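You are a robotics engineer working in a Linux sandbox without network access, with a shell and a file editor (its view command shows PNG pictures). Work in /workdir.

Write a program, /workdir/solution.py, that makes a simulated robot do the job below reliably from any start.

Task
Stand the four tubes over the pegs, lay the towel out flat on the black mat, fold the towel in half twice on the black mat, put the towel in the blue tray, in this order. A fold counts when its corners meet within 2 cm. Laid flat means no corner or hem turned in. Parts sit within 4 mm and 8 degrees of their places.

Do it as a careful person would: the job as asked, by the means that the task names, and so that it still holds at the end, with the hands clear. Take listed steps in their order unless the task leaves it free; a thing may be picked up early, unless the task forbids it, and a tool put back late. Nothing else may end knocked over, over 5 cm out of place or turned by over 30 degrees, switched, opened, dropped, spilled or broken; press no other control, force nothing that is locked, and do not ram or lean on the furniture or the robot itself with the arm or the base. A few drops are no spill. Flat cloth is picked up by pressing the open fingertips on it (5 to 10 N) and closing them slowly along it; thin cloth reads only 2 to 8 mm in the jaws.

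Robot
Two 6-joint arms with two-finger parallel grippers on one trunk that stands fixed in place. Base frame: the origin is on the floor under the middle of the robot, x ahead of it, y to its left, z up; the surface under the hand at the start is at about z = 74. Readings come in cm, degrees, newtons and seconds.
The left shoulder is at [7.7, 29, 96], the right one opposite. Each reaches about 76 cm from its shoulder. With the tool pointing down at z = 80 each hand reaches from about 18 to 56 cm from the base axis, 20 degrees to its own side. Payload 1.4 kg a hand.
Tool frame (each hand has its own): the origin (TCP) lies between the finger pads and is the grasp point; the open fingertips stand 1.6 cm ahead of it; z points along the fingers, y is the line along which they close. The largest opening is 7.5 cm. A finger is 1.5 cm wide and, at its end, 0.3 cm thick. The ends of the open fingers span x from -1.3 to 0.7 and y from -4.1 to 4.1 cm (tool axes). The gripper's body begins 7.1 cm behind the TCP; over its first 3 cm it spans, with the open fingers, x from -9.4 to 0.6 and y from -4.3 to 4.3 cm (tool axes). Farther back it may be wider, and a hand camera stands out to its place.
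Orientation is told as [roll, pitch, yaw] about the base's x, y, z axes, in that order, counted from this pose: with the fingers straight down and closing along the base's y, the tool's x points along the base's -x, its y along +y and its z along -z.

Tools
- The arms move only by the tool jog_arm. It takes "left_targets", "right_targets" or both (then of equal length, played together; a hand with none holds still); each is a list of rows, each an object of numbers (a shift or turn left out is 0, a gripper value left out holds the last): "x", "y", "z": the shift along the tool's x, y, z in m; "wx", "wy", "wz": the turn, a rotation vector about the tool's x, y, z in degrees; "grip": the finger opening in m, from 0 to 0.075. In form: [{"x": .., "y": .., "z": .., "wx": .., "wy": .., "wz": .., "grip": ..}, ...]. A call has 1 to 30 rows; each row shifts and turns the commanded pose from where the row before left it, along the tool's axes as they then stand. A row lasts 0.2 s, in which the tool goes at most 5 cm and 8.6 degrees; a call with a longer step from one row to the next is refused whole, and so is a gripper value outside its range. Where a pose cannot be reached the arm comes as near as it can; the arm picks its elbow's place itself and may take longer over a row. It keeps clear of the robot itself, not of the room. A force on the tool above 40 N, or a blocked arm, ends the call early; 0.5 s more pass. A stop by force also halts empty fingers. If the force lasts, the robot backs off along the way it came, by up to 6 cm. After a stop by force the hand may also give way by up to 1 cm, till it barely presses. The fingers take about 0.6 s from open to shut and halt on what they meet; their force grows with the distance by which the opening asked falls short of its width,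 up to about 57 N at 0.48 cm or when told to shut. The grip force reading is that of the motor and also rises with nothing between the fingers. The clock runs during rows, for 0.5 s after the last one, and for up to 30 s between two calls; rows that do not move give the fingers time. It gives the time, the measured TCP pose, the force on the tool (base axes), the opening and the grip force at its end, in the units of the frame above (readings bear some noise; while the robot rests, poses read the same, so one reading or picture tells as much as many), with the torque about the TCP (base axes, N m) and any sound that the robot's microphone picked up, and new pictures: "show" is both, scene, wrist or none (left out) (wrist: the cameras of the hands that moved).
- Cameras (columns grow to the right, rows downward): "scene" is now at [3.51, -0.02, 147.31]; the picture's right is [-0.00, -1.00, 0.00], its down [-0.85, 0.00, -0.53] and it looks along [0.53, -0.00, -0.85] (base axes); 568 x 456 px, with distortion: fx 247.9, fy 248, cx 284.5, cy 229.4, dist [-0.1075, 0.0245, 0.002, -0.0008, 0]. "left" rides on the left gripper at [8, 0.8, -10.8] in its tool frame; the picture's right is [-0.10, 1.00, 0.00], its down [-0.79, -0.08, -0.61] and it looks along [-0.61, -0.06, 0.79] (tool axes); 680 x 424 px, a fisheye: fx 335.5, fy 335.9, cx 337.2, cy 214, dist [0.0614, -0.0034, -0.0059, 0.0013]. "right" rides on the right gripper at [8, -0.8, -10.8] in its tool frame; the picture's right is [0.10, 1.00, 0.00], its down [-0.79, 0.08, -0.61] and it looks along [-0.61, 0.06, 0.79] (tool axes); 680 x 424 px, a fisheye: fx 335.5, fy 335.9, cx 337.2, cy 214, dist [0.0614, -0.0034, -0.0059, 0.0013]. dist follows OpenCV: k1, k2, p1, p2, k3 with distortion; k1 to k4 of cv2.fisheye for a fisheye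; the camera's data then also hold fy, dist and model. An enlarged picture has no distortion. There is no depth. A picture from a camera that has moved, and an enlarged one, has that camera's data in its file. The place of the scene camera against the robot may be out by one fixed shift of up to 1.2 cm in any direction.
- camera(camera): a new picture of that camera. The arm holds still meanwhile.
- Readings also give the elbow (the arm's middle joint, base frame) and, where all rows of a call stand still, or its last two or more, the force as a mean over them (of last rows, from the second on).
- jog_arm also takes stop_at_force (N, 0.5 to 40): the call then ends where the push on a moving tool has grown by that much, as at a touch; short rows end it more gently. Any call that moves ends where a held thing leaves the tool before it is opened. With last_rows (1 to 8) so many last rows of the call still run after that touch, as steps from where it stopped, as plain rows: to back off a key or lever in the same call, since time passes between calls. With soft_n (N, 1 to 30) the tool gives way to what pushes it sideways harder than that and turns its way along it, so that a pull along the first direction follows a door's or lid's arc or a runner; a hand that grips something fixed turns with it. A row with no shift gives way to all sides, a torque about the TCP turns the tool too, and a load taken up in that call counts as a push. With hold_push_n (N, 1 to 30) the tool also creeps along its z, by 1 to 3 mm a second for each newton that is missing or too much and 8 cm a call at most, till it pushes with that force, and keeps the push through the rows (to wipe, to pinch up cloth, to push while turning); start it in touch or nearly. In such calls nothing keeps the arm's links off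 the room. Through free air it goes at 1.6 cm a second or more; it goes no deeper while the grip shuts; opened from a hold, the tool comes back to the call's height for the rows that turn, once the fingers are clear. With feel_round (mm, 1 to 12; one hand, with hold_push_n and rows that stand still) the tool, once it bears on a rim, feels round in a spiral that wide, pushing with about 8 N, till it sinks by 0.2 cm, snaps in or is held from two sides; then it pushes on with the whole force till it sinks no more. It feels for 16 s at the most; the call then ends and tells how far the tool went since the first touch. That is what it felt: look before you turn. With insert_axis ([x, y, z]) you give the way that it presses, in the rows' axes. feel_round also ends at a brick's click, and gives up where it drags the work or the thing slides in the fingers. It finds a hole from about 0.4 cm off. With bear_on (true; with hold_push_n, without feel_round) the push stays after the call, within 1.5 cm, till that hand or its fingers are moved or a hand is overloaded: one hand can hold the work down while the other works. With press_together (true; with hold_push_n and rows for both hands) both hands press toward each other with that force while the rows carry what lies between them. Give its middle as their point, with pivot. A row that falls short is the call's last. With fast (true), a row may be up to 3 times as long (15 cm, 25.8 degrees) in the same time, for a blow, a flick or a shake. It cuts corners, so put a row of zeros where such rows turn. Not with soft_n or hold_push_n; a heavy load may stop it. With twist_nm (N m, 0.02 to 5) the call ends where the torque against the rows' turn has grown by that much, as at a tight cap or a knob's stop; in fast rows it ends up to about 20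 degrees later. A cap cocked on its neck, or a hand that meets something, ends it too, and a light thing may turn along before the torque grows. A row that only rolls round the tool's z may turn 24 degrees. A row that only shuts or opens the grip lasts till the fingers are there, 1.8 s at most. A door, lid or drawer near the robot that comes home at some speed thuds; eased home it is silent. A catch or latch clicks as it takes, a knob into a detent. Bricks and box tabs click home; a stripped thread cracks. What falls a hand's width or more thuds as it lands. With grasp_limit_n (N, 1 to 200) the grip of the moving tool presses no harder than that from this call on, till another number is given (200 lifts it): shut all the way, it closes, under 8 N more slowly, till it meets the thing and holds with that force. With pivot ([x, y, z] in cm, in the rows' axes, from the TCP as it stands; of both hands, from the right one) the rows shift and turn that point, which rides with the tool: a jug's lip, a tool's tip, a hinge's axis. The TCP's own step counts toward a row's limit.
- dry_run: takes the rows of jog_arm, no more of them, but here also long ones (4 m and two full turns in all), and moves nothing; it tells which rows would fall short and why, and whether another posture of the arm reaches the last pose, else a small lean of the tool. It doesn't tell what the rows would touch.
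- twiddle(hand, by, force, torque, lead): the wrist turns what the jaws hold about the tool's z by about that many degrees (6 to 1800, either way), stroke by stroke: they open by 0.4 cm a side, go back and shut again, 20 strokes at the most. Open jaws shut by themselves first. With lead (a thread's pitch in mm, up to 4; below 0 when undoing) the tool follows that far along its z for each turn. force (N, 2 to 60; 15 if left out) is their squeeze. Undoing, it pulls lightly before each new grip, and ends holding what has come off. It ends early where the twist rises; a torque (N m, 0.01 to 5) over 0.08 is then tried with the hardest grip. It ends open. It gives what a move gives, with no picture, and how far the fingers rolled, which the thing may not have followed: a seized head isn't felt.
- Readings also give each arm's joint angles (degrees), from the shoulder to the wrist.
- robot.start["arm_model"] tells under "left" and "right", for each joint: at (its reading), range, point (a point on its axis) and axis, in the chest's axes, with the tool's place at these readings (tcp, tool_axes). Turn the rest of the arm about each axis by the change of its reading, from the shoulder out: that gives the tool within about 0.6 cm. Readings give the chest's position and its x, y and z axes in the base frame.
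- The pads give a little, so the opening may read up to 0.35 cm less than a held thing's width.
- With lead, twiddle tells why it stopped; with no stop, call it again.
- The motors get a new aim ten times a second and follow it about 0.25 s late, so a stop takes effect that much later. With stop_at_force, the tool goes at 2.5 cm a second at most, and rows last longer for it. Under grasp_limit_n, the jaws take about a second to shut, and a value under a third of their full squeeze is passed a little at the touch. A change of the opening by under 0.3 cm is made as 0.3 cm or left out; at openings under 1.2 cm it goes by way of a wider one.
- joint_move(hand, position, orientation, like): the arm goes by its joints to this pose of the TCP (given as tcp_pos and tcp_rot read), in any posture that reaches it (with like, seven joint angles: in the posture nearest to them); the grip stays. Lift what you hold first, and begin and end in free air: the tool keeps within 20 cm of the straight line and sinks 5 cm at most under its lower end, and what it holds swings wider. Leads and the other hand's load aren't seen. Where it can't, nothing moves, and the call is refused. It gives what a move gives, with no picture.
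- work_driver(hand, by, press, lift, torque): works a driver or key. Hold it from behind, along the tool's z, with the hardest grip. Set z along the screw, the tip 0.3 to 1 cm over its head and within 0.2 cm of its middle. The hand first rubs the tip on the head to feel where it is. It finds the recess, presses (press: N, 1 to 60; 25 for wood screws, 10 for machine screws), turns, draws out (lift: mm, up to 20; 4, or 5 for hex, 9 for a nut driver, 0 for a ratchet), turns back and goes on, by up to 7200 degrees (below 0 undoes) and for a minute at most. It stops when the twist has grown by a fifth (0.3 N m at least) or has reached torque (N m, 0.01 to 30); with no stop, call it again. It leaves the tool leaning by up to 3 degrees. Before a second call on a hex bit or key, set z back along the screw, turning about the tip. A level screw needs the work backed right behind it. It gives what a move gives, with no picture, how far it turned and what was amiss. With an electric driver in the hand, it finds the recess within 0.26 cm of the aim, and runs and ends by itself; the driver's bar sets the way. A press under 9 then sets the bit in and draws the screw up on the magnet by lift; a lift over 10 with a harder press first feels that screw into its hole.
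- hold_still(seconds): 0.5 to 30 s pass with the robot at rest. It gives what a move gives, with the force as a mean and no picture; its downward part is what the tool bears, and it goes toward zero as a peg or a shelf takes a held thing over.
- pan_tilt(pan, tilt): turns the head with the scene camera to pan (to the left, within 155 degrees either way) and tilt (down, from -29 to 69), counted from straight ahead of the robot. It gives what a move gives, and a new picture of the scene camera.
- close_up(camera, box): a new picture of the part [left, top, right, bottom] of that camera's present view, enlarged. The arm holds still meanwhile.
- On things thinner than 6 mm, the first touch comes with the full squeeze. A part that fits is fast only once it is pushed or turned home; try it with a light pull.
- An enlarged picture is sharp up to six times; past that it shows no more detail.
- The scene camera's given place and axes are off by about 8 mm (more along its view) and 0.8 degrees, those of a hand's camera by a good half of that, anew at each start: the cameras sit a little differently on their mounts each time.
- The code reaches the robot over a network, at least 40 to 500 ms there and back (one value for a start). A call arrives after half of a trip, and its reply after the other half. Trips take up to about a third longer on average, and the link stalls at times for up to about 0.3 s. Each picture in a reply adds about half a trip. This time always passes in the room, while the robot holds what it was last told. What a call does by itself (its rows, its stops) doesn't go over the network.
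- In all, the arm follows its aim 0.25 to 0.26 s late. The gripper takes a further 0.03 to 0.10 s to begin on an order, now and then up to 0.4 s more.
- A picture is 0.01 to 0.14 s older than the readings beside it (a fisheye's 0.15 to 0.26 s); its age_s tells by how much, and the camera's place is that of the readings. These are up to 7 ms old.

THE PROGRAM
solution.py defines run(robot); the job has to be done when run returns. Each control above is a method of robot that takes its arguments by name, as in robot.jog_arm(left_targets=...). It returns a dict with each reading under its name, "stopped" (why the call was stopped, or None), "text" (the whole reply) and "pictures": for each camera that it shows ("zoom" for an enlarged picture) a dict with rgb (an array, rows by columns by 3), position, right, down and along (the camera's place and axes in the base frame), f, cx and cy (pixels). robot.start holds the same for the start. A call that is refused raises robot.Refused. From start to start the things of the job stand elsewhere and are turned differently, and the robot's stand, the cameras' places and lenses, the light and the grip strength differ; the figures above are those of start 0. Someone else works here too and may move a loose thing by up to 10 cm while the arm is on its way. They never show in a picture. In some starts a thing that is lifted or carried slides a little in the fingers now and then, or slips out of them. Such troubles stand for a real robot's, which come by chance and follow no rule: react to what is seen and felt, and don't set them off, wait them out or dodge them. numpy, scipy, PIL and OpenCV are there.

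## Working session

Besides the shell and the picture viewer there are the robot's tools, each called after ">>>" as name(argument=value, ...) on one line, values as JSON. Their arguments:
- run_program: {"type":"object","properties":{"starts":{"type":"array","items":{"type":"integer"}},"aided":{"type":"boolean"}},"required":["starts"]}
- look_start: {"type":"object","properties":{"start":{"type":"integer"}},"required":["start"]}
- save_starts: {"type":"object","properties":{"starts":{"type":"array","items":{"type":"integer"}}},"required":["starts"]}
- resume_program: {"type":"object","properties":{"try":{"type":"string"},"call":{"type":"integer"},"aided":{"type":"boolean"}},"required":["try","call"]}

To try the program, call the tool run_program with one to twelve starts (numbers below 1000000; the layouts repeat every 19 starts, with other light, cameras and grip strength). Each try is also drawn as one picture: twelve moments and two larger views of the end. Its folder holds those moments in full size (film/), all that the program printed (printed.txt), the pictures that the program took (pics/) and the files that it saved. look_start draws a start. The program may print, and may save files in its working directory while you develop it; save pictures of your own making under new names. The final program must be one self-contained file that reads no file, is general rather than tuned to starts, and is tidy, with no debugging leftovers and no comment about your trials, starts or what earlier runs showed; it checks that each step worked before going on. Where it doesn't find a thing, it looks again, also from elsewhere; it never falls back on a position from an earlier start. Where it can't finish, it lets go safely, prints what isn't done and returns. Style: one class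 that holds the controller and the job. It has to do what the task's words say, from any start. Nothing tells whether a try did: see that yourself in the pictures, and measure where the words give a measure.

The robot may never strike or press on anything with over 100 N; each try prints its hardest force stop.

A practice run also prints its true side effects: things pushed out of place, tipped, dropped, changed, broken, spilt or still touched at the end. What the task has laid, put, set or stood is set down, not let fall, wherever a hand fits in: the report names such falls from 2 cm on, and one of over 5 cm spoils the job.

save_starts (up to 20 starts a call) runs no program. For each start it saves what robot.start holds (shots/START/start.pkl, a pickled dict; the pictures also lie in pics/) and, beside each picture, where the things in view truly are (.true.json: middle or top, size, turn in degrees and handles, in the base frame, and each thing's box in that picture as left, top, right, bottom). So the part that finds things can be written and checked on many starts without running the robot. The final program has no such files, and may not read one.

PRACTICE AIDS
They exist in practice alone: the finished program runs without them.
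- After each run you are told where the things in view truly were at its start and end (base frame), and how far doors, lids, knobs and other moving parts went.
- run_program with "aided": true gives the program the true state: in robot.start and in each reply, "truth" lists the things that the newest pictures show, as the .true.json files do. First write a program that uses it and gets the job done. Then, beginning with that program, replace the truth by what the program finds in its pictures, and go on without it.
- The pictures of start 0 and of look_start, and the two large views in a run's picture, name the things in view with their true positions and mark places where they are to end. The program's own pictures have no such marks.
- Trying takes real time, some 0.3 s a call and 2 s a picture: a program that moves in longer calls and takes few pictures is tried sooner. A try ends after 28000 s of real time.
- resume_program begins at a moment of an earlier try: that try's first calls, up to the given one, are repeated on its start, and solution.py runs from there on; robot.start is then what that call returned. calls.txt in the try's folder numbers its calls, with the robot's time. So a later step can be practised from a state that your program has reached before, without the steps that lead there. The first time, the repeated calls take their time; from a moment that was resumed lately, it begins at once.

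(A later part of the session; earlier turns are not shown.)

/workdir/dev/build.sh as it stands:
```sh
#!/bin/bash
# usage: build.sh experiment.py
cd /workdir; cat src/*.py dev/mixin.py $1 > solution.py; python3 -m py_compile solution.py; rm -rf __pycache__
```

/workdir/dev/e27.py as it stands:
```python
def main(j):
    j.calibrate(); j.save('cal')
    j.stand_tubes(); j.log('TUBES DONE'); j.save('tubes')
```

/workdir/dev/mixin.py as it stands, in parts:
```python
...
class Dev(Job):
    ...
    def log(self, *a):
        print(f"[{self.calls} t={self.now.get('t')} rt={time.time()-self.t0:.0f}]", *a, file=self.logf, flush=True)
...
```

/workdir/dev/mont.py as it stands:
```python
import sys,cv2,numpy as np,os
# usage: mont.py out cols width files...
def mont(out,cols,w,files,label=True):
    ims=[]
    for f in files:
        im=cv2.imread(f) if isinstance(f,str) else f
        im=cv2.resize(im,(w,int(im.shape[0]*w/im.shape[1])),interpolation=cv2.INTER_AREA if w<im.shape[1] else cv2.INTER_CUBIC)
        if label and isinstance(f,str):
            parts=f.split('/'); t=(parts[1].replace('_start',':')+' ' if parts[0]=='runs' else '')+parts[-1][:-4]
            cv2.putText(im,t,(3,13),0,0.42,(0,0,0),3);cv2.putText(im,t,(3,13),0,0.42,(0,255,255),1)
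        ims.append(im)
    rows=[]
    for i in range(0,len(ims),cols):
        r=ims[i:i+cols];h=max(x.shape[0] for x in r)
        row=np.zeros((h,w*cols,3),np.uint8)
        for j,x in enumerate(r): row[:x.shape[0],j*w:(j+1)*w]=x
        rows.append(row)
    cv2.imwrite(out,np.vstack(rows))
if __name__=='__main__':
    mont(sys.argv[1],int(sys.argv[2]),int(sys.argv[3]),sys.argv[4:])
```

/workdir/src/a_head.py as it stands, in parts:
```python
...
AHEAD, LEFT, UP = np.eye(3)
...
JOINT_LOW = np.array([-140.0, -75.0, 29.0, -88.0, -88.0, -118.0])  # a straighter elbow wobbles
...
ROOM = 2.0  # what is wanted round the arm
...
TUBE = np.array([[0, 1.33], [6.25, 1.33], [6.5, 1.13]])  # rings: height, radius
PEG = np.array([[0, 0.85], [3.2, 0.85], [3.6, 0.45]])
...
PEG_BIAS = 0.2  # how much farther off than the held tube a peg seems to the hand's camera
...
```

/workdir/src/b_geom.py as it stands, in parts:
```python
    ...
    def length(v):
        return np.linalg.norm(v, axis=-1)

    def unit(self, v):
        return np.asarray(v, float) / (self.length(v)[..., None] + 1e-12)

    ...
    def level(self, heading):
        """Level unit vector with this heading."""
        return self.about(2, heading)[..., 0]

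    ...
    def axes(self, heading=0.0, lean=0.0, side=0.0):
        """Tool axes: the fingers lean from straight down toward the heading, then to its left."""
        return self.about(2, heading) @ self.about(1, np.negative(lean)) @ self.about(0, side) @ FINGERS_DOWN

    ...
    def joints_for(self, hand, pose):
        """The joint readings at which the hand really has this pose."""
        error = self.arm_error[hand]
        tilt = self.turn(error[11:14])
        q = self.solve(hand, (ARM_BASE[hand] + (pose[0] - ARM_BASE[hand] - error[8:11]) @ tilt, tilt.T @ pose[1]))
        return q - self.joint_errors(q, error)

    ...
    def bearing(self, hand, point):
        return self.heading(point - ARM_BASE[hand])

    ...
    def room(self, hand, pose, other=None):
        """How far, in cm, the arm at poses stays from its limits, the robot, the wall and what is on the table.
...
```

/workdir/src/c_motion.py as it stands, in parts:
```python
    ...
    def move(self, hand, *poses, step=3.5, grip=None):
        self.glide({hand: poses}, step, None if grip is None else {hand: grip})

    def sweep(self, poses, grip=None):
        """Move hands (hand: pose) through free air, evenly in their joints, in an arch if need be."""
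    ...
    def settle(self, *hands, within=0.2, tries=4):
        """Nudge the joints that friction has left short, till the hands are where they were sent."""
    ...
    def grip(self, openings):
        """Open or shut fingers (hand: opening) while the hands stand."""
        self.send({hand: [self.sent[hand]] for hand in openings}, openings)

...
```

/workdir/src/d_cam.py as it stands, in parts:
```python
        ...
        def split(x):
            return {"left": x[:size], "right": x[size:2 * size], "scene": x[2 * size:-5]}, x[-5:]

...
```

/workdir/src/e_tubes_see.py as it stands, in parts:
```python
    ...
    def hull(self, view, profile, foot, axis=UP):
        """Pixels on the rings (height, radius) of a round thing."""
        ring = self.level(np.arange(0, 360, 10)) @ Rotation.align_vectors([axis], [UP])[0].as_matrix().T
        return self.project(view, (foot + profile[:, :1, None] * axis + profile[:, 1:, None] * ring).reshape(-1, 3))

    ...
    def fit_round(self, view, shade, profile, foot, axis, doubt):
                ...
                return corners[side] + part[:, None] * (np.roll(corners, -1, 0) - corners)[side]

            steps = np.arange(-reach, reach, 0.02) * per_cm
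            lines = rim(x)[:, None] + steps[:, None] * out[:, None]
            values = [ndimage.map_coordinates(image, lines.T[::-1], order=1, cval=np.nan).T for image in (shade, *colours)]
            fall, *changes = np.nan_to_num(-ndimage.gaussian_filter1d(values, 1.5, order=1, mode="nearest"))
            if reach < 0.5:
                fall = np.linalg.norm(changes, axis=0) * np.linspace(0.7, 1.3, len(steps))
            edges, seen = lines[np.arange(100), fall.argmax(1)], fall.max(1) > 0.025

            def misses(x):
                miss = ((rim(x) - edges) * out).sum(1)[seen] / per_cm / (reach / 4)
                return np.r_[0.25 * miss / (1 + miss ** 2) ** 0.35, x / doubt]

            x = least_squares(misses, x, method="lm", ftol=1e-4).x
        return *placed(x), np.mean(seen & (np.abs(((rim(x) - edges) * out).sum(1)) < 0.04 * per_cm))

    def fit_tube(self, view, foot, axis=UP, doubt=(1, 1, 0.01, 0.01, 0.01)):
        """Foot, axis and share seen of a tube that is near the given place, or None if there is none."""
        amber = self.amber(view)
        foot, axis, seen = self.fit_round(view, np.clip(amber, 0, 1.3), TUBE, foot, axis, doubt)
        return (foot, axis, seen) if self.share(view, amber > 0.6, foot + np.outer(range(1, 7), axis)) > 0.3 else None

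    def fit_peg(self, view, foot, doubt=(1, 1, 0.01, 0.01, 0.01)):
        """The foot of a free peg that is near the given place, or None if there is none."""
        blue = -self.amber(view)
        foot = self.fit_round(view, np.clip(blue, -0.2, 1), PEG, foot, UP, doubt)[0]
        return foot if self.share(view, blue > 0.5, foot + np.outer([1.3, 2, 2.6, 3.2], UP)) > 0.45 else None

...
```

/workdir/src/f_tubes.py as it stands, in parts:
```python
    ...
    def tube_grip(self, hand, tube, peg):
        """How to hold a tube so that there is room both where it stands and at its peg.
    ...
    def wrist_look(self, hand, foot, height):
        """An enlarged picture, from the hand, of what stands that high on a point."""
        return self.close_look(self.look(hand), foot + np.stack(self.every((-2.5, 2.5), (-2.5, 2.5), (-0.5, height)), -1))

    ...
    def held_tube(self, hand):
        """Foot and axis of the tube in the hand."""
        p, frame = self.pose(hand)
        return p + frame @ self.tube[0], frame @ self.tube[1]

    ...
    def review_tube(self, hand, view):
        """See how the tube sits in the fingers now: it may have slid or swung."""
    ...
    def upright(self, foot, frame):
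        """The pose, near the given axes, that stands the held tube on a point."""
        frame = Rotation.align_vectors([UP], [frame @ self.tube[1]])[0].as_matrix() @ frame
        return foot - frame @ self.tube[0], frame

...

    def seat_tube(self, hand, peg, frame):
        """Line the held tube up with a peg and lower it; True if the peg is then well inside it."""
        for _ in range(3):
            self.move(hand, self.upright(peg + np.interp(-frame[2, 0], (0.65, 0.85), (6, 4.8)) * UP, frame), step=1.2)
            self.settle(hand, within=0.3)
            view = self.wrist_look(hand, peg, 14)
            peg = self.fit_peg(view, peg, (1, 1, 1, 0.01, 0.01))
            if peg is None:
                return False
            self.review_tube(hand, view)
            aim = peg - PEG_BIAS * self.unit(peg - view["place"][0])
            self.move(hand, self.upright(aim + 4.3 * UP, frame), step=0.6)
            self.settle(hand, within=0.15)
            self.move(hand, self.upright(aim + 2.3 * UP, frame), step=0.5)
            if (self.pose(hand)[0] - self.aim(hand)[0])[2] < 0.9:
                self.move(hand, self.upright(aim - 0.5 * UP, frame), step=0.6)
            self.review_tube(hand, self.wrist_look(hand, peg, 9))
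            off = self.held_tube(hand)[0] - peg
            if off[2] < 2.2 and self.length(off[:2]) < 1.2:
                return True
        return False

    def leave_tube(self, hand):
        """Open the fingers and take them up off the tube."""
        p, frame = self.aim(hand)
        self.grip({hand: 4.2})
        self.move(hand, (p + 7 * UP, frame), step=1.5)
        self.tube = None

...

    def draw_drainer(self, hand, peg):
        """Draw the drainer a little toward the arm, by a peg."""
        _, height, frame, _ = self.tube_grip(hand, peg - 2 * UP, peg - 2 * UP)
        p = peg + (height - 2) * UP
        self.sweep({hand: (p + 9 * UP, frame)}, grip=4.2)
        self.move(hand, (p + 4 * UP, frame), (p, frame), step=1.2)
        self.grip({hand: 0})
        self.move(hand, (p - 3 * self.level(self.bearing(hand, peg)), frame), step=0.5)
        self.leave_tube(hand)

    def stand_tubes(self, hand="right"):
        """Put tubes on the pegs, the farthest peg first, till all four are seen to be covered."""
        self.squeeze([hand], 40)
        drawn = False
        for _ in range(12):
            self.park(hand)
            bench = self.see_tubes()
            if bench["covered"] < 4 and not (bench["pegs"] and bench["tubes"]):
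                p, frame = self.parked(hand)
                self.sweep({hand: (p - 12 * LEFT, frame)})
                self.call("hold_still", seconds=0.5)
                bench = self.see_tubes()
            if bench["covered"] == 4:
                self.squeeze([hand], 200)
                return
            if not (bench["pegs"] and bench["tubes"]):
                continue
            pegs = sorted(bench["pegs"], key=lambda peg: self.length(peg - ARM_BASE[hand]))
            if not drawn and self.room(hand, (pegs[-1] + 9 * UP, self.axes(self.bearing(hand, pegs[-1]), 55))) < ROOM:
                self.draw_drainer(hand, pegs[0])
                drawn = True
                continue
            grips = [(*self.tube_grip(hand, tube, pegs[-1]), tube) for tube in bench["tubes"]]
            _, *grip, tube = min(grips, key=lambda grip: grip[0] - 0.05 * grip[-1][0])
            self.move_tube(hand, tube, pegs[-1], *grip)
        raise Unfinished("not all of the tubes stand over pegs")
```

```bash
cd /workdir; for s in 103 106 111; do echo == $s; grep -v "^ " runs/063_start$s/log.txt | cut -c1-200 | sed -n '2,200p' | awk -v s=$s '(s==103&&NR>6&&NR<20)||(s==106&&NR<10)||(s==111&&NR>20&&NR<32)'; done; sed -n 16,32p runs/063_start116/log.txt | cut -c1-200; python3 dev/mont.py pics/m.png 6 300 $(ls runs/063_start103/v/*_right_z.png | sed -n 5,10p) $(ls runs/063_start111/v/*_right_z.png | sed -n 13,18p) $(ls runs/063_start106/v/*_z.png | sed -n 2,7p) runs/063_start116/v/01[5-7]*_right_z.png
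```

```text
== 103
[87 t=104.9 rt=102] REVIEW [1.56 0.05 3.72] [0.05 0.02 0.03] [-0. -0.  0.] foot [ 59.34 -37.43  75.83] err [-0.08 -0.08  0.24]
[91 t=112.2 rt=107] BENCH 1 3 [[21.2, -38.2], [22.3, -30.0], [27.9, -29.6]]
[91 t=112.2 rt=107] PLAN [ 27.89 -29.64  74.  ] [ 60.12 -31.49  75.45] 3.8 lean -15 heads [0, -250] rooms 3.8 1.7
[95 t=115.7 rt=111] TUBE (array([-0.07,  0.35,  0.49]), np.float64(0.85))
[107 t=130.6 rt=123] REVIEW [-1.12  0.    3.61] [-0.03  0.05 -0.28] [-0.  0. -0.] foot [ 59.69 -31.49  85.56] err [0.13 0.02 0.22]
[112 t=134.4 rt=128] PEG None
[117 t=141.3 rt=136] REVIEW [-1.15  0.05  3.33] [ 0.09 -0.05  0.06] [-0. -0. -0.] foot [ 27.96 -29.38  85.24] err [ 0.15  0.31 -0.18]
[123 t=149.7 rt=142] BENCH 1 3 [[21.2, -38.2], [22.3, -30.0], [27.9, -29.6]]
[123 t=149.7 rt=143] PLAN [ 27.94 -29.57  74.  ] [ 60.13 -31.49  75.45] 3.8 lean -15 heads [0, -250] rooms 3.9 1.7
[127 t=153.2 rt=146] TUBE (array([-0.06,  0.33,  0.48]), np.float64(0.87))
[137 t=166.7 rt=158] REVIEW [-0.92  0.    3.68] [-0.08  0.06 -0.25] [-0.01  0.01 -0.  ] foot [ 59.37 -31.57  85.4 ] err [-0.14 -0.1   0.09]
[140 t=168.9 rt=162] PEG None
[145 t=175.8 rt=172] REVIEW [-1.    0.06  3.44] [-0.   -0.01  0.01] [-0. -0. -0.] foot [ 28.21 -29.17  85.39] err [ 0.22  0.41 -0.05]
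== 106
[59 t=86.7 rt=74] BENCH 0 4 [[34.4, -37.0], [34.3, -28.7], [28.2, -39.7], [27.6, -31.5]]
[67 t=102.8 rt=84] BENCH 0 4 [[34.3, -28.8], [34.4, -36.9], [28.2, -39.7], [27.5, -31.5]]
[67 t=102.8 rt=84] PLAN [ 34.31 -28.76  74.  ] [ 46.08 -37.41  75.45] 3.8 lean 25 heads [20, -10] rooms 2.0 2.1
[71 t=107.7 rt=89] TUBE (array([-0.3 ,  0.44, -0.04]), np.float64(0.13))
[73 t=110.5 rt=92] BENCH 0 4 [[34.3, -28.7], [34.4, -36.9], [28.2, -39.7], [27.6, -31.5]]
[73 t=110.5 rt=92] PLAN [ 34.29 -28.74  74.  ] [ 46.08 -37.41  75.45] 3.8 lean 25 heads [20, -10] rooms 2.1 2.1
[77 t=115.3 rt=97] TUBE (array([-0.25,  0.45, -0.06]), np.float64(0.11))
[79 t=118.2 rt=99] BENCH 0 4 [[34.4, -36.9], [34.3, -28.7], [28.2, -39.7], [27.5, -31.5]]
[79 t=118.2 rt=99] PLAN [ 34.29 -28.73  74.  ] [ 46.08 -37.4   75.45] 3.8 lean 25 heads [20, -10] rooms 2.1 2.1
== 111
[147 t=171.2 rt=171] REVIEW [1.69 0.07 3.62] [ 0.09 -0.01  0.02] [ 0. -0. -0.] foot [ 47.58 -22.57  75.6 ] err [ 0.05 -0.07  0.33]
[151 t=177.4 rt=177] BENCH 3 1 [[23.3, -24.4]]
[151 t=177.4 rt=177] PLAN [ 23.33 -24.36  74.  ] [ 47.38 -28.5   75.45] 3.8 lean -20 heads [20, -110] rooms 3.5 1.9
[155 t=180.7 rt=181] TUBE (array([ 0.07, -0.05,  0.44]), np.float64(0.81))
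[167 t=195.7 rt=196] REVIEW [-1.24  0.    3.69] [-0.06  0.03 -0.06] [-0.01  0.   -0.  ] foot [ 47.86 -28.74  85.37] err [ 0.47 -0.17 -0.12]
[173 t=200.4 rt=204] PEG None
[178 t=207.3 rt=212] REVIEW [-1.3   0.03  3.64] [-0.17  0.06  0.19] [-0.01 -0.   -0.  ] foot [ 23.51 -24.67  85.24] err [ 0.11 -0.4   0.02]
[184 t=216.0 rt=220] BENCH 3 1 [[23.2, -24.6]]
[184 t=216.0 rt=220] PLAN [ 23.24 -24.58  74.  ] [ 47.38 -28.5   75.45] 3.8 lean -20 heads [20, -110] rooms 3.4 1.9
[188 t=219.4 rt=225] TUBE (array([ 0.11, -0.08,  0.41]), np.float64(0.81))
[200 t=234.4 rt=240] REVIEW [-1.45  0.    3.56] [-0.05 -0.03 -0.09] [-0.01  0.01 -0.  ] foot [ 47.87 -28.67  85.4 ] err [ 0.53 -0.13 -0.12]
[128 t=165.4 rt=161] REVIEW [ 4.4  -0.09  3.1 ] [ 0.21  0.16 -0.15] [ 0.   -0.01 -0.  ] foot [ 74.12 -23.56  75.89] err [0.51 0.2  0.83]
[132 t=172.7 rt=168] BENCH 2 2 [[43.1, -33.2], [31.1, -29.4]]
[132 t=172.7 rt=168] PLAN [ 43.07 -33.17  74.  ] [ 71.35 -32.24  75.45] 4.5 lean 50 heads [10, 0] rooms 2.0 2.0
[136 t=177.0 rt=173] TUBE (array([-0.14,  0.17,  0.24]), np.float64(0.77))
[147 t=189.7 rt=188] REVIEW [3.35 0.   2.86] [-0.04 -0.09  0.12] [-0.  0.  0.] foot [ 71.6  -32.24  86.5 ] err [0.1  0.09 1.09]
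[150 t=192.1 rt=193] PEG [0.01 0.46 0.04]
[150 t=192.1 rt=193] REVIEW [ 3.3  -0.09  2.99] [-0.04  0.07 -0.02] [-0.   -0.01  0.  ] foot [ 71.15 -32.05  80.72] err [-0.18  0.11 -0.08]
[157 t=199.4 rt=207] REVIEW [ 3.26 -0.02  2.97] [ 0.51 -0.05 -0.82] [-0.12  0.    0.18] foot [ 71.05 -31.94  78.46] err [ 0.63 -0.08  3.25]
[163 t=204.6 rt=217] PEG [ 0.11 -0.09  0.17]
[163 t=204.6 rt=217] REVIEW [ 3.77 -0.06  2.15] [ 0.08  0.09 -0.13] [ 0.   -0.01 -0.01] foot [ 71.14 -31.59  80.68] err [-0.05  0.1  -0.1 ]
[168 t=210.2 rt=227] REVIEW [3.86 0.02 2.02] [-0.06  0.01 -0.05] [-0.01  0.01  0.01] foot [ 72.51 -32.12  78.57] err [ 0.95 -0.21  3.22]
[172 t=213.6 rt=234] PEG [-0.31 -0.27  0.01]
[172 t=213.6 rt=234] REVIEW [3.79 0.03 1.97] [-0.22 -0.02 -0.15] [-0.01  0.    0.01] foot [ 71.37 -31.88  80.95] err [-0.04 -0.01 -0.28]
[180 t=222.0 rt=247] REVIEW [3.58 0.01 1.82] [ 0.43  0.02 -0.07] [ 0.   -0.01 -0.01] foot [ 71.07 -32.19  75.6 ] err [ 0.27 -0.05  0.69]
[184 t=229.4 rt=253] BENCH 3 1 [[31.1, -29.4]]
[184 t=229.4 rt=253] PLAN [ 31.1  -29.44  74.  ] [ 68.27 -26.93  75.45] 3.8 lean 45 heads [60, 0] rooms 2.5 1.5
[188 t=234.8 rt=258] TUBE (array([0.15, 0.07, 0.05]), np.float64(0.62))
```

View /workdir/pics/m.png

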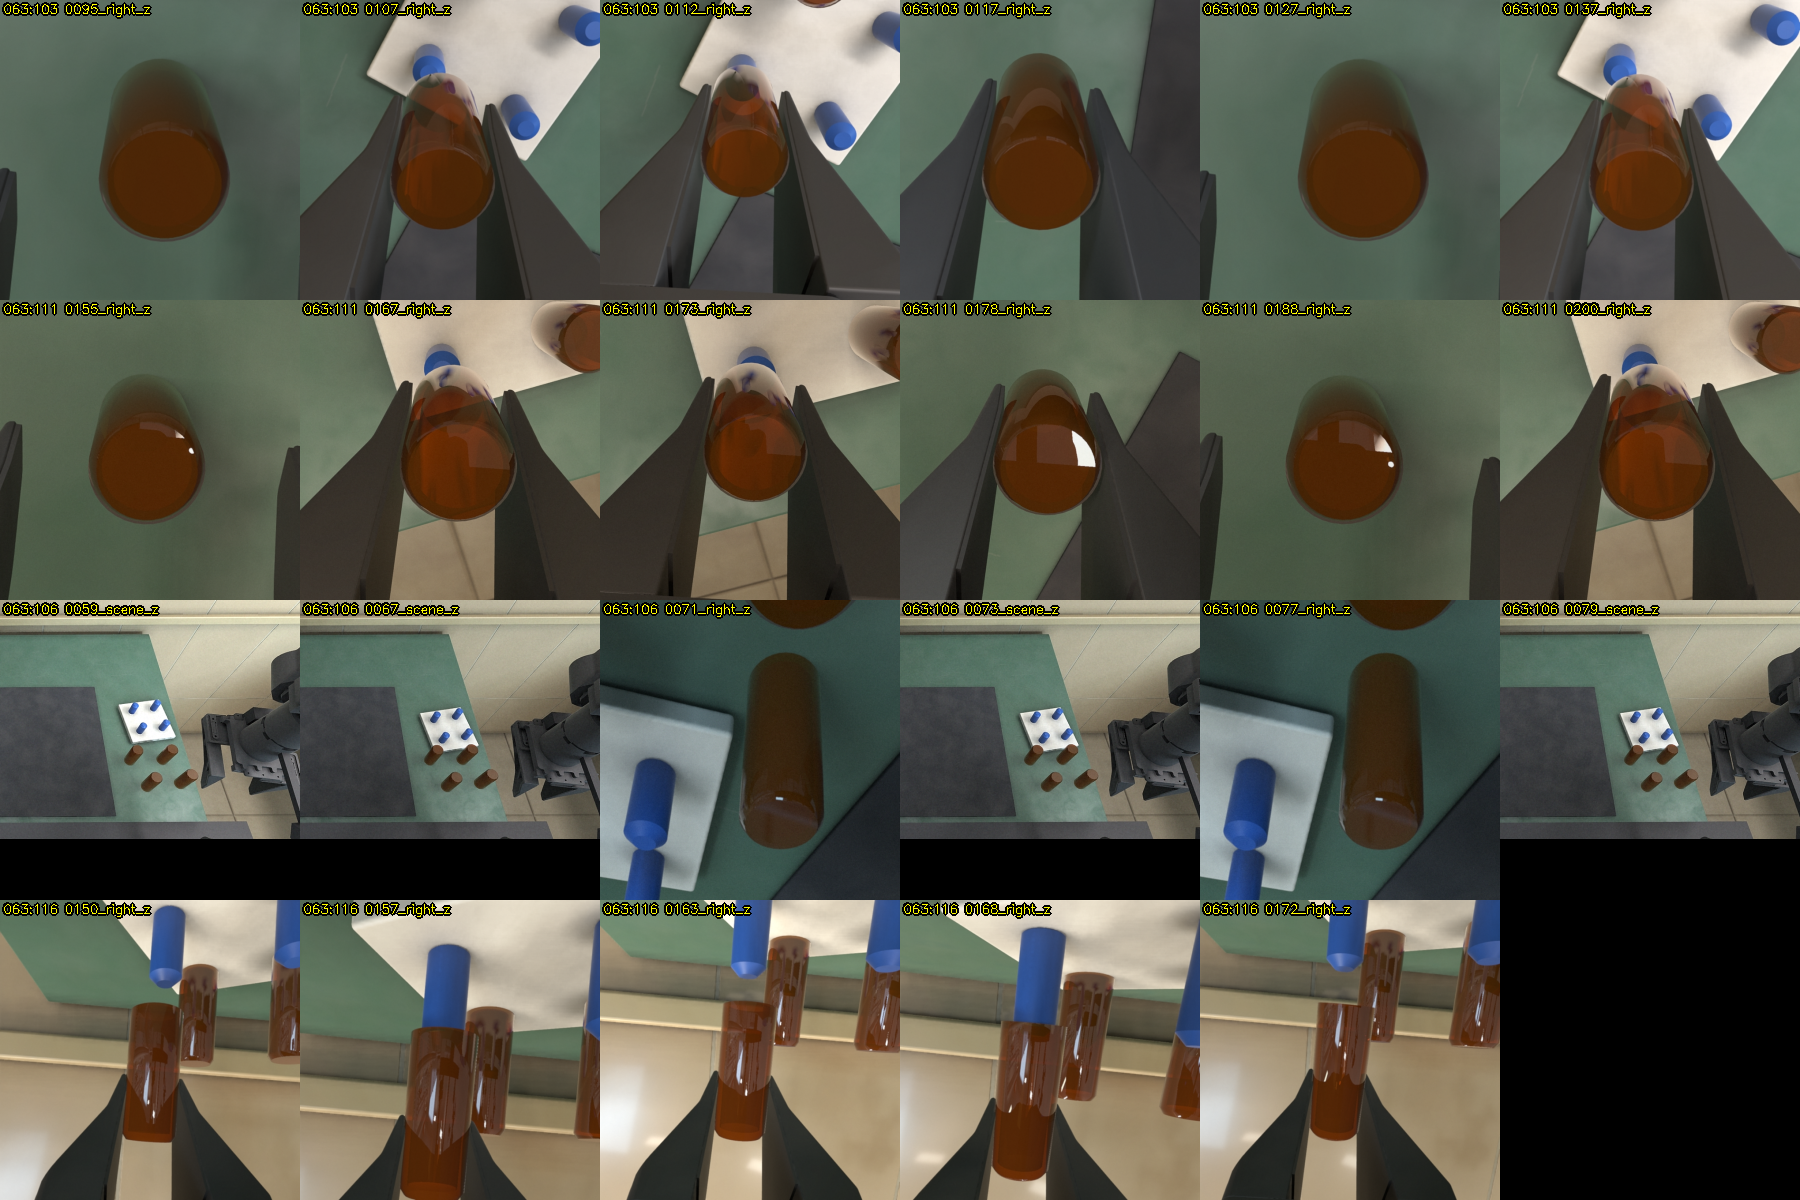

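```bash
cd /workdir; cat > dev/sub.py <<'EOF'
def sub(f,a,b):
    s=open(f).read(); assert s.count(a)==1,(f,a,s.count(a)); open(f,'w').write(s.replace(a,b))
def method(f,name,new):
    s=open(f).read(); a=s.index(f'    def {name}(')
    if s[:a].endswith('    @staticmethod\n'): a-=len('    @staticmethod\n')
    import re
    m=re.search(r'\n\n    (def |@|# ---)',s[a+20:]); b=len(s) if not m else a+20+m.start()+2
    open(f,'w').write(s[:a]+new.strip('\n')+('\n\n' if new.strip() else '')+s[b:])
EOF
python3 - <<'EOF'
import sys; sys.path.insert(0,'dev'); from sub import *
f='src/f_tubes.py'
sub('src/e_tubes_see.py',"fall.max(1) > 0.025\n","fall.max(1) > min(0.025, 0.6 * np.median(fall.max(1)))\n")
method(f,'seat_tube','''
    def seat_tube(self, hand, peg, frame):
        """Line the held tube up with a peg and lower it; True if the peg is then well inside it."""
        lean = np.degrees(np.arcsin(-frame[2, 0]))
        in_sight = np.interp(lean, (40, 58), (6, 4.8)) * UP + np.interp(lean, (-25, 20), (4, 0)) * np.cross(frame[:, 1], UP)
        circling = 0.4 * self.level(np.arange(16) * 45) + np.linspace(2.8, 1.3, 16)[:, None] * UP
        for _ in range(3):
            self.move(hand, self.upright(peg + in_sight, frame), step=1.2)
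            self.settle(hand, within=0.3)
            view = self.wrist_look(hand, peg, 14)
            peg = self.fit_peg(view, peg, (1, 1, 1, 0.01, 0.01))
            if peg is None:
                return False
            self.review_tube(hand, view)
            aim = peg - PEG_BIAS * self.unit(peg - view["place"][0])
            self.move(hand, self.upright(aim + 4.5 * UP, frame), step=0.6)
            self.settle(hand, within=0.15)
            self.move(hand, *(self.upright(aim + shift, frame) for shift in (2.8 * UP, *circling, UP, -0.5 * UP)), step=0.6)
            self.review_tube(hand, self.wrist_look(hand, peg, 9))
            off = self.held_tube(hand)[0] - peg
            if off[2] < 2.2 and self.length(off[:2]) < 1.2:
                return True
            self.move(hand, self.upright(peg + 5 * UP, frame), step=1.2)
        return False
''')
method(f,'draw_drainer','''
    def draw_drainer(self, hand, peg, tubes):
        """Draw the drainer a little toward the arm by its nearest peg, but not into a tube."""
        _, height, frame, _ = self.tube_grip(hand, peg - 2 * UP, peg - 2 * UP)
        p = peg + (height - 2) * UP
        way = np.clip(self.length(peg - tubes).min() - 6.5, 0, 3.5) * self.level(self.bearing(hand, peg))
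        self.sweep({hand: (p + 9 * UP, frame)}, grip=4.2)
        self.move(hand, (p + 4 * UP, frame), (p, frame), step=1.2)
        self.grip({hand: 0})
        self.move(hand, (p - way, frame), step=0.5)
        self.leave_tube(hand)
''')
sub(f,"""            if not drawn and self.room(hand, (pegs[-1] + 9 * UP, self.axes(self.bearing(hand, pegs[-1]), 55))) < ROOM:
                self.draw_drainer(hand, pegs[0])
""","""            elbow = self.joints_for(hand, (pegs[-1] + 9 * UP, self.axes(self.bearing(hand, pegs[-1]), 55)))[2]
            if elbow < JOINT_LOW[2] + 6 and not drawn:
                self.draw_drainer(hand, pegs[0], bench["tubes"])
""")
EOF
dev/build.sh dev/e27.py
```

```text
(no output)
```

>>> run_program(starts=[103,106,111,116,105,108,109,112], aided=true)

```text
start 103: the program ran to its end; ended at 230 s after 176 calls; force stops 0; side effects: none; picture: runs/064_start103/film.png
truly, at the start (base frame, cm): peg drainer middle [56.8, -33.1, 76.5], turned -3.0 degrees; rinsed tube middle [21.6, -37.2, 77.3], turned 68.0 degrees; rinsed tube middle [35.2, -32.7, 77.3], turned -135.0 degrees; rinsed tube middle [22.6, -29.1, 77.3], turned -106.0 degrees; rinsed tube middle [28.1, -28.7, 77.3], turned -147.0 degrees; towel middle [57.5, 33.2, 75.9], its own corners [[52.4, 38.0, 77.2], [53.5, 23.8, 74.5], [66.7, 25.6, 74.5], [63.7, 42.4, 74.8]], 30% lying open; black mat top [38.0, -1.5, 74.3], turned -90.0 degrees; tray top [28.6, 34.4, 74.4], turned -86.0 degrees; blue tray middle [28.6, 34.4, 75.1], turned -86.0 degrees; low tub middle [58.0, 33.1, 76.0], turned -81.0 degrees
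truly, at the end (base frame, cm): peg drainer middle [56.8, -33.1, 76.5], turned -3.0 degrees; rinsed tube middle [54.0, -29.9, 78.7], turned 158.0 degrees; rinsed tube middle [59.8, -36.3, 78.7], turned -135.0 degrees; rinsed tube middle [53.7, -36.1, 78.7], turned 134.0 degrees; rinsed tube middle [60.2, -30.3, 78.7], turned -37.0 degrees; towel middle [57.5, 33.2, 75.9], its own corners [[52.4, 38.0, 77.2], [53.5, 23.8, 74.5], [66.7, 25.6, 74.5], [63.7, 42.4, 74.8]], 30% lying open; black mat top [38.0, -1.5, 74.3], turned -90.0 degrees; tray top [28.6, 34.4, 74.4], turned -86.0 degrees; blue tray middle [28.6, 34.4, 75.1], turned -86.0 degrees; low tub middle [58.0, 33.1, 76.0], turned -81.0 degrees

start 106: the program ran to its end; ended at 248 s after 175 calls; force stops 0; side effects: none; picture: runs/064_start106/film.png
truly, at the start (base frame, cm): peg drainer middle [44.4, -34.3, 76.5], turned -172.0 degrees; rinsed tube middle [33.6, -28.2, 77.3], turned -97.0 degrees; rinsed tube middle [27.6, -39.0, 77.3], turned -36.0 degrees; rinsed tube middle [33.7, -36.3, 77.3], turned -105.0 degrees; rinsed tube middle [26.9, -31.0, 77.3], turned -162.0 degrees; towel middle [49.2, 32.5, 75.9], its own corners [[45.1, 38.2, 77.2], [43.3, 24.1, 74.5], [56.6, 23.2, 74.5], [57.0, 40.3, 74.8]], 30% lying open; black mat top [38.0, -1.5, 74.3], turned -90.0 degrees; tray top [28.0, 34.3, 74.4], turned -87.0 degrees; blue tray middle [28.0, 34.3, 75.1], turned -87.0 degrees; low tub middle [49.6, 32.3, 76.0], turned -93.0 degrees
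truly, at the end (base frame, cm): peg drainer middle [44.4, -34.3, 76.5], turned -172.0 degrees; rinsed tube middle [47.8, -37.0, 78.7], turned -126.0 degrees; rinsed tube middle [41.7, -37.8, 78.7], turned 24.0 degrees; rinsed tube middle [47.0, -30.8, 78.7], turned -149.0 degrees; rinsed tube middle [41.1, -31.9, 78.7], turned -103.0 degrees; towel middle [49.2, 32.5, 75.9], its own corners [[45.1, 38.2, 77.2], [43.3, 24.1, 74.5], [56.6, 23.2, 74.5], [57.0, 40.3, 74.8]], 30% lying open; black mat top [38.0, -1.5, 74.3], turned -90.0 degrees; tray top [28.0, 34.3, 74.4], turned -87.0 degrees; blue tray middle [28.0, 34.3, 75.1], turned -87.0 degrees; low tub middle [49.6, 32.3, 76.0], turned -93.0 degrees

start 111: the program ran to its end; ended at 216 s after 168 calls; force stops 0; side effects: none; picture: runs/064_start111/film.png
truly, at the start (base frame, cm): peg drainer middle [50.9, -25.7, 76.5], turned 89.0 degrees; rinsed tube middle [31.3, -28.6, 77.3], turned -176.0 degrees; rinsed tube middle [24.1, -24.3, 77.3], turned -8.0 degrees; rinsed tube middle [31.9, -22.6, 77.3], turned 89.0 degrees; rinsed tube middle [40.3, -33.5, 77.3], turned -150.0 degrees; towel middle [51.8, 36.5, 75.9], its own corners [[47.5, 42.1, 77.2], [46.2, 27.9, 74.5], [59.6, 27.6, 74.5], [59.3, 44.6, 74.8]], 30% lying open; black mat top [38.0, 3.5, 74.3], turned -90.0 degrees; tray top [28.0, 38.1, 74.4], turned -83.0 degrees; blue tray middle [28.0, 38.1, 75.1], turned -83.0 degrees; low tub middle [52.2, 36.4, 76.0], turned -90.0 degrees
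truly, at the end (base frame, cm): peg drainer middle [50.9, -25.7, 76.5], turned 89.0 degrees; rinsed tube middle [48.0, -22.8, 78.7], turned 144.0 degrees; rinsed tube middle [47.8, -28.8, 78.7], turned -148.0 degrees; rinsed tube middle [53.7, -28.7, 78.7], turned 99.0 degrees; rinsed tube middle [53.9, -22.9, 78.7], turned -140.0 degrees; towel middle [51.8, 36.5, 75.9], its own corners [[47.5, 42.1, 77.2], [46.2, 27.9, 74.5], [59.6, 27.6, 74.5], [59.3, 44.6, 74.8]], 30% lying open; black mat top [38.0, 3.5, 74.3], turned -90.0 degrees; tray top [28.0, 38.1, 74.4], turned -83.0 degrees; blue tray middle [28.0, 38.1, 75.1], turned -83.0 degrees; low tub middle [52.2, 36.4, 76.0], turned -90.0 degrees

start 116: the program ran to its end; ended at 285 s after 219 calls; force stops 0; side effects: none; picture: runs/064_start116/film.png
truly, at the start (base frame, cm): peg drainer middle [73.7, -27.7, 76.5], turned 117.0 degrees; rinsed tube middle [43.6, -26.2, 77.3], turned -38.0 degrees; rinsed tube middle [42.5, -32.7, 77.3], turned 111.0 degrees; rinsed tube middle [42.1, -38.9, 77.3], turned 159.0 degrees; rinsed tube middle [30.5, -29.0, 77.3], turned 176.0 degrees; towel middle [66.2, 34.8, 75.9], its own corners [[62.0, 40.4, 77.2], [60.7, 26.2, 74.5], [74.0, 25.8, 74.5], [73.8, 42.9, 74.8]], 30% lying open; black mat top [48.0, -1.5, 74.3], turned -90.0 degrees; tray top [38.2, 33.1, 74.4], turned -96.0 degrees; blue tray middle [38.2, 33.1, 75.1], turned -96.0 degrees
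truly, at the end (base frame, cm): peg drainer middle [70.6, -28.0, 76.5], turned 116.0 degrees; rinsed tube middle [72.0, -24.0, 78.7], turned -18.0 degrees; rinsed tube middle [69.1, -32.0, 78.7], turned 101.0 degrees; rinsed tube middle [74.4, -29.4, 78.7], turned 167.0 degrees; rinsed tube middle [66.4, -26.5, 78.7], turned 95.0 degrees; towel middle [66.2, 34.8, 75.9], its own corners [[62.0, 40.4, 77.2], [60.7, 26.2, 74.5], [74.0, 25.8, 74.5], [73.8, 42.9, 74.8]], 30% lying open; black mat top [48.0, -1.5, 74.3], turned -90.0 degrees; tray top [38.2, 33.1, 74.4], turned -96.0 degrees; blue tray middle [38.2, 33.1, 75.1], turned -96.0 degrees

start 105: the program ran to its end; ended at 221 s after 180 calls; force stops 0; side effects: none; picture: runs/064_start105/film.png
truly, at the start (base frame, cm): peg drainer middle [51.8, -27.0, 76.5], turned 104.0 degrees; rinsed tube middle [29.6, -23.4, 77.3], turned 44.0 degrees; rinsed tube middle [39.1, -29.9, 77.3], turned -2.0 degrees; rinsed tube middle [29.9, -29.2, 77.3], turned 65.0 degrees; rinsed tube middle [34.6, -35.4, 77.3], turned 134.0 degrees; towel middle [57.0, 38.1, 75.9], its own corners [[53.6, 44.2, 77.2], [50.3, 30.3, 74.5], [63.5, 28.1, 74.5], [65.6, 45.0, 74.8]], 30% lying open; black mat top [43.0, 3.5, 74.3], turned -90.0 degrees; tray top [32.0, 38.0, 74.4], turned -90.0 degrees; blue tray middle [32.0, 38.0, 75.1], turned -90.0 degrees; low tub middle [57.4, 37.9, 76.0], turned -98.0 degrees
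truly, at the end (base frame, cm): peg drainer middle [51.8, -27.0, 76.5], turned 104.0 degrees; rinsed tube middle [49.7, -30.8, 78.7], turned -35.0 degrees; rinsed tube middle [55.4, -29.1, 78.7], turned -21.0 degrees; rinsed tube middle [48.1, -24.8, 78.7], turned 119.0 degrees; rinsed tube middle [53.9, -23.4, 78.7], turned 100.0 degrees; towel middle [57.0, 38.1, 75.9], its own corners [[53.6, 44.2, 77.2], [50.3, 30.3, 74.5], [63.5, 28.1, 74.5], [65.6, 45.0, 74.8]], 30% lying open; black mat top [43.0, 3.5, 74.3], turned -90.0 degrees; tray top [32.0, 38.0, 74.4], turned -90.0 degrees; blue tray middle [32.0, 38.0, 75.1], turned -90.0 degrees; low tub middle [57.4, 37.9, 76.0], turned -98.0 degrees

start 108: the program ran to its end; ended at 225 s after 175 calls; force stops 0; side effects: none; picture: runs/064_start108/film.png
truly, at the start (base frame, cm): peg drainer middle [50.7, -27.8, 76.5], turned 46.0 degrees; rinsed tube middle [38.9, -27.8, 77.3], turned -121.0 degrees; rinsed tube middle [36.4, -21.7, 77.3], turned -62.0 degrees; rinsed tube middle [32.1, -34.3, 77.3], turned 110.0 degrees; rinsed tube middle [30.0, -24.9, 77.3], turned -169.0 degrees; towel middle [59.6, 40.7, 75.9], its own corners [[56.2, 46.8, 77.2], [52.9, 33.0, 74.5], [66.1, 30.7, 74.5], [68.3, 47.7, 74.8]], 30% lying open; black mat top [43.0, 3.5, 74.3], turned -90.0 degrees; tray top [33.0, 37.4, 74.4], turned -91.0 degrees; blue tray middle [33.0, 37.4, 75.1], turned -91.0 degrees
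truly, at the end (base frame, cm): peg drainer middle [50.7, -27.8, 76.5], turned 46.0 degrees; rinsed tube middle [50.7, -23.5, 78.7], turned -148.0 degrees; rinsed tube middle [55.0, -27.7, 78.7], turned -83.0 degrees; rinsed tube middle [50.9, -32.1, 78.7], turned -179.0 degrees; rinsed tube middle [46.5, -28.0, 78.7], turned 134.0 degrees; towel middle [59.6, 40.7, 75.9], its own corners [[56.2, 46.8, 77.2], [52.9, 33.0, 74.5], [66.1, 30.7, 74.5], [68.3, 47.7, 74.8]], 30% lying open; black mat top [43.0, 3.5, 74.3], turned -90.0 degrees; tray top [33.0, 37.4, 74.4], turned -91.0 degrees; blue tray middle [33.0, 37.4, 75.1], turned -91.0 degrees

start 109: the program ran to its end; ended at 303 s after 171 calls; force stops 0; side effects: none; picture: runs/064_start109/film.png
truly, at the start (base frame, cm): peg drainer middle [57.1, -28.5, 76.5], turned 89.0 degrees; rinsed tube middle [28.0, -25.4, 77.3], turned 93.0 degrees; rinsed tube middle [39.2, -25.8, 77.3], turned 179.0 degrees; rinsed tube middle [38.0, -20.1, 77.3], turned -1.0 degrees; rinsed tube middle [33.7, -26.2, 77.3], turned 157.0 degrees; towel middle [58.9, 40.1, 75.9], its own corners [[53.7, 44.8, 77.2], [54.9, 30.6, 74.5], [68.2, 32.6, 74.5], [64.9, 49.4, 74.8]], 31% lying open; black mat top [43.0, 3.5, 74.3], turned -90.0 degrees; tray top [33.8, 39.3, 74.4], turned -96.0 degrees; blue tray middle [33.8, 39.3, 75.1], turned -96.0 degrees; low tub middle [59.3, 40.0, 76.0], turned -80.0 degrees
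truly, at the end (base frame, cm): peg drainer middle [57.1, -28.5, 76.5], turned 89.0 degrees; rinsed tube middle [54.2, -31.4, 78.7], turned 22.0 degrees; rinsed tube middle [54.3, -25.6, 78.7], turned 179.0 degrees; rinsed tube middle [60.2, -31.6, 78.7], turned -81.0 degrees; rinsed tube middle [60.4, -25.5, 78.7], turned 138.0 degrees; towel middle [58.9, 40.1, 75.9], its own corners [[53.7, 44.8, 77.2], [54.9, 30.6, 74.5], [68.2, 32.6, 74.5], [64.9, 49.4, 74.8]], 31% lying open; black mat top [43.0, 3.5, 74.3], turned -90.0 degrees; tray top [33.8, 39.3, 74.4], turned -96.0 degrees; blue tray middle [33.8, 39.3, 75.1], turned -96.0 degrees

start 112: the program ran to its end; ended at 218 s after 167 calls; force stops 0; side effects: none; picture: runs/064_start112/film.png
truly, at the start (base frame, cm): peg drainer middle [56.6, -33.3, 76.5], turned -2.0 degrees; rinsed tube middle [31.7, -38.7, 77.3], turned 162.0 degrees; rinsed tube middle [37.4, -39.0, 77.3], turned -5.0 degrees; rinsed tube middle [36.3, -32.9, 77.3], turned -143.0 degrees; rinsed tube middle [33.6, -27.7, 77.3], turned -156.0 degrees; towel middle [67.8, 32.2, 75.9], its own corners [[65.3, 38.7, 77.2], [60.1, 25.4, 74.5], [72.9, 21.4, 74.5], [77.3, 37.9, 74.8]], 31% lying open; black mat top [48.0, -1.5, 74.3], turned -90.0 degrees; tray top [40.6, 34.6, 74.4], turned -92.0 degrees; blue tray middle [40.6, 34.6, 75.1], turned -92.0 degrees
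truly, at the end (base frame, cm): peg drainer middle [56.6, -33.3, 76.5], turned -2.0 degrees; rinsed tube middle [53.7, -30.3, 78.7], turned 173.0 degrees; rinsed tube middle [53.5, -36.2, 78.7], turned 4.0 degrees; rinsed tube middle [59.7, -30.3, 78.7], turned -162.0 degrees; rinsed tube middle [59.5, -36.3, 78.7], turned -123.0 degrees; towel middle [67.8, 32.2, 75.9], its own corners [[65.3, 38.7, 77.2], [60.1, 25.4, 74.5], [72.9, 21.4, 74.5], [77.3, 37.9, 74.8]], 31% lying open; black mat top [48.0, -1.5, 74.3], turned -90.0 degrees; tray top [40.6, 34.6, 74.4], turned -92.0 degrees; blue tray middle [40.6, 34.6, 75.1], turned -92.0 degrees
```

```bash
cd /workdir; python3 dev/t25.py 064 | cut -c1-150; grep -h -E "ODD|CRASH|None" runs/064_*/log.txt | cut -c1-200; cat runs/064_*/printed.txt
```

```text
start103 81 lean 20 miss [ 0.51 -0.06 -0.14] tilt 1 slide [-0.4  -0.03 -0.06] pegz 0.27 then [0.21 0.26 0.53]
start103 110 lean -15 miss [-0.02 -0.03 -0.14] tilt 0 slide [-0.06  0.    0.06] pegz 0.57 then [ 0.01 -0.08  0.13]
start103 139 lean -15 miss [ 0.02 -0.05 -0.19] tilt 0 slide [-0.08 -0.03  0.04] pegz 0.14 then [0.09 0.17 0.37]
start103 166 lean -15 miss [0.03 0.   0.06] tilt 1 slide [-0.06 -0.01  0.04] pegz 0.37 then [-0.04  0.08  0.2 ]
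start105 78 lean 25 miss [ 0.08 -0.01 -0.09] tilt 0 slide [0.02 0.01 0.  ] pegz -0.03 then [-0.03  0.12  0.36]
start105 111 lean 25 miss [ 0.15 -0.16 -0.24] tilt 1 slide [-0.02 -0.08  0.06] pegz -0.07 then [-0.02  0.11  0.46]
start105 138 lean 25 miss [ 0.02 -0.15 -0.15] tilt 0 slide [-0.03 -0.    0.02] pegz -0.09 then [ 0.19 -0.02  0.42]
start105 169 lean 20 miss [ 0.12 -0.04 -0.14] tilt 0 slide [ 0.03 -0.03  0.04] pegz -0.07 then [-0.02  0.13  0.41]
start106 76 lean 25 miss [-0.19 -0.1   0.04] tilt 1 slide [ 0.07 -0.01  0.03] pegz -0.06 then [0.1  0.1  0.17]
start106 104 lean 20 miss [-0.24 -0.52  0.97] tilt 3 slide [-0.01 -0.1  -0.  ] pegz 1.02 then [0.12 0.26 0.11]
start106 132 lean 25 miss [-0.8   0.05  1.4 ] tilt 1 slide [-0.03 -0.02  0.08] pegz 0.62 then [ 0.52 -0.13  0.12]
start106 162 lean 15 miss [-0.41 -0.05  0.09] tilt 2 slide [0.12 0.09 0.03] pegz 0.16 then [0.24 0.09 0.15]
start108 75 lean 25 miss [ 0.13  0.03 -0.13] tilt 0 slide [-0.01  0.08 -0.01] pegz -0.1 then [0.03 0.08 0.38]
start108 102 lean 25 miss [ 0.1  -0.05 -0.23] tilt 1 slide [ 0.06 -0.08  0.07] pegz -0.17 then [-0.04  0.19  0.39]
start108 131 lean 25 miss [ 0.18  0.12 -0.28] tilt 1 slide [ 0.05  0.02 -0.04] pegz -0.16 then [0.01 0.07 0.41]
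start108 162 lean 25 miss [ 0.1   0.01 -0.1 ] tilt 2 slide [-0.05  0.1  -0.01] pegz -0.14 then [0.11 0.07 0.42]
start109 78 lean 20 miss [ 0.19 -0.06 -0.23] tilt 0 slide [0.03 0.05 0.01] pegz 0.29 then [0.09 0.12 0.31]
start109 107 lean 25 miss [ 0.14 -0.12 -0.18] tilt 1 slide [0.18 0.02 0.09] pegz 0.14 then [0.06 0.03 0.22]
start109 135 lean 20 miss [ 0.1  -0.01 -0.19] tilt 1 slide [-0.03 -0.01 -0.01] pegz 0.07 then [0.06 0.1  0.38]
start109 160 lean 25 miss [ 0.18 -0.06 -0.2 ] tilt 0 slide [-0.21  0.05 -0.49] pegz 0.06 then [0.15 0.08 0.48]
start111 76 lean 25 miss [ 0.12 -0.02 -0.17] tilt 0 slide [ 0.06 -0.02  0.03] pegz 0.12 then [-0.05  0.05  0.33]
start111 102 lean 25 miss [-0.06  0.16 -0.18] tilt 1 slide [-0.05 -0.04 -0.04] pegz 0.11 then [-0.04  0.12  0.46]
start111 131 lean 25 miss [ 0.17 -0.07 -0.18] tilt 1 slide [-0.05 -0.02 -0.02] pegz 0.17 then [-0.07  0.08  0.35]
start111 157 lean -20 miss [-0.11  0.   -0.02] tilt 1 slide [-0.03 -0.04  0.06] pegz 0.11 then [0.03 0.09 0.21]
start112 68 lean 25 miss [ 0.02 -0.1  -0.05] tilt 0 slide [-0.03 -0.03 -0.02] pegz 0.15 then [-0.09  0.1   0.34]
start112 94 lean 35 miss [ 0.05 -0.19 -0.13] tilt 1 slide [-0.02 -0.01  0.02] pegz 0.09 then [-0.12  0.23  0.39]
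start112 124 lean 25 miss [ 0.08 -0.05 -0.15] tilt 1 slide [-0.03 -0.    0.04] pegz 0.12 then [-0.1   0.07  0.48]
start112 154 lean 15 miss [ 0.09 -0.13 -0.11] tilt 0 slide [-0.03  0.07  0.01] pegz 0.14 then [-0.    0.14  0.39]
start116 93 lean 60 miss [ 0.15  0.   -0.03] tilt 0 slide [ 0.01  0.05 -0.  ] pegz 0.29 then [0.72 0.14 3.11]
start116 109 lean 60 miss [ 0.07 -0.02 -0.12] tilt 12 slide [ 0.03  0.   -0.08] pegz 0.07 then [0.07 0.32 0.96]
start116 142 lean 55 miss [ 0.18  0.   -0.03] tilt 0 slide [-0.21 -0.06 -0.05] pegz 0.22 then [-0.06 -0.01  0.53]
start116 173 lean 45 miss [-0.04  0.05 -0.08] tilt 0 slide [-0.02  0.05  0.02] pegz 0.08 then [-0.22 -0.02  0.34]
start116 206 lean 40 miss [-0.1  -0.01 -0.07] tilt 1 slide [0.12 0.05 0.17] pegz -0.03 then [-0.17  0.05  0.38]
```

```bash
cd /workdir; cat > dev/t27.py <<'EOF'
import sys,re; sys.path.insert(0,'dev'); from off import *
def arr(s): return np.array([float(x) for x in s.split()])
j=job(); ims=[]; res=[]
for d in sorted(glob.glob('runs/06[34]_*')):
    L=open(d+'/log.txt').read().split('\n')
    for i,l in enumerate(L):
        m=re.search(r'PLAN \[(.*?)\] \[(.*?)\] (\S+) lean (\S+)',l)
        if m: peg=arr(m[2]); lean=m[4]
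        m=re.search(r'PEG \[(.*?)\]',l)
        if not m: continue
        n=int(l[1:].split()[0]); v=view(f'{d}/v/{n:04d}_right_z'); p,F=v['hands']['right']; T=v['truth']
        t0=arr(re.search(r'REVIEW \[(.*?)\]',L[i+1])[1])
        tu=[t for t in T if t['name']=='rinsed tube' and t['centre'][2]>81]; dr=[t for t in T if t['name']=='peg drainer']
        if not tu or not dr or tu[0]['tilt']>3: continue
        a=np.radians(dr[0]['yaw']+45+90*np.arange(4)); P=np.c_[dr[0]['centre'][0]+4.25*np.cos(a),dr[0]['centre'][1]+4.25*np.sin(a),[75.45]*4]
        c=np.array(tu[0]['centre'])-[0,0,3.25]; q=P[np.argmin(np.linalg.norm(P-c,axis=1))]
        f=j.fit_tube(v,p+F@t0,UP,(0.3,0.3,1,2,2)); out=[]
        for dz in (1,0.25,0.12):
            g=j.fit_peg(v,peg+[0,0,0.15*(dz<1)],(1,1,dz,0.01,0.01)); out.append((c-q)-(f[0]-g) if g is not None else np.full(3,np.nan))
        res.append(out)
        if '064_start106' in d:
            print(n,np.array(out).ravel()); im=bgr(v)
            for pr,ft,ax in ((PEG,g,UP),(TUBE,f[0],f[1])): cv2.polylines(im,[cv2.convexHull(j.hull(v,pr,ft,ax).astype(np.int32))],True,(0,255,255),1)
            ims.append(im)
res=np.array(res); print(np.nanmean(res,0),np.nanstd(res,0),np.nanmax(np.abs(res-np.nanmean(res,0)),0),sep='\n'); mont('pics/m.png',4,450,ims)
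EOF
OMP_NUM_THREADS=1 python3 dev/t27.py
```

```text
76 [-0.19 -0.1   0.03  0.68 -0.19  0.38  0.77 -0.2   0.29]
104 [-0.27 -0.56  0.04 -0.22 -0.62  0.13 -0.22 -0.63  0.12]
132 [-0.76  0.03  1.34 -0.58  0.04  1.02 -0.49  0.04  0.92]
162 [-0.41 -0.05  0.07 -0.42 -0.06  0.08 -0.42 -0.05  0.08]
[[ 0.07 -0.03 -0.09]
 [ 0.08 -0.03 -0.09]
 [ 0.07 -0.03 -0.08]]
[[0.17 0.09 0.21]
 [0.18 0.1  0.19]
 [0.19 0.1  0.19]]
[[0.84 0.52 1.43]
 [0.66 0.59 1.11]
 [0.69 0.6  1.  ]]
```

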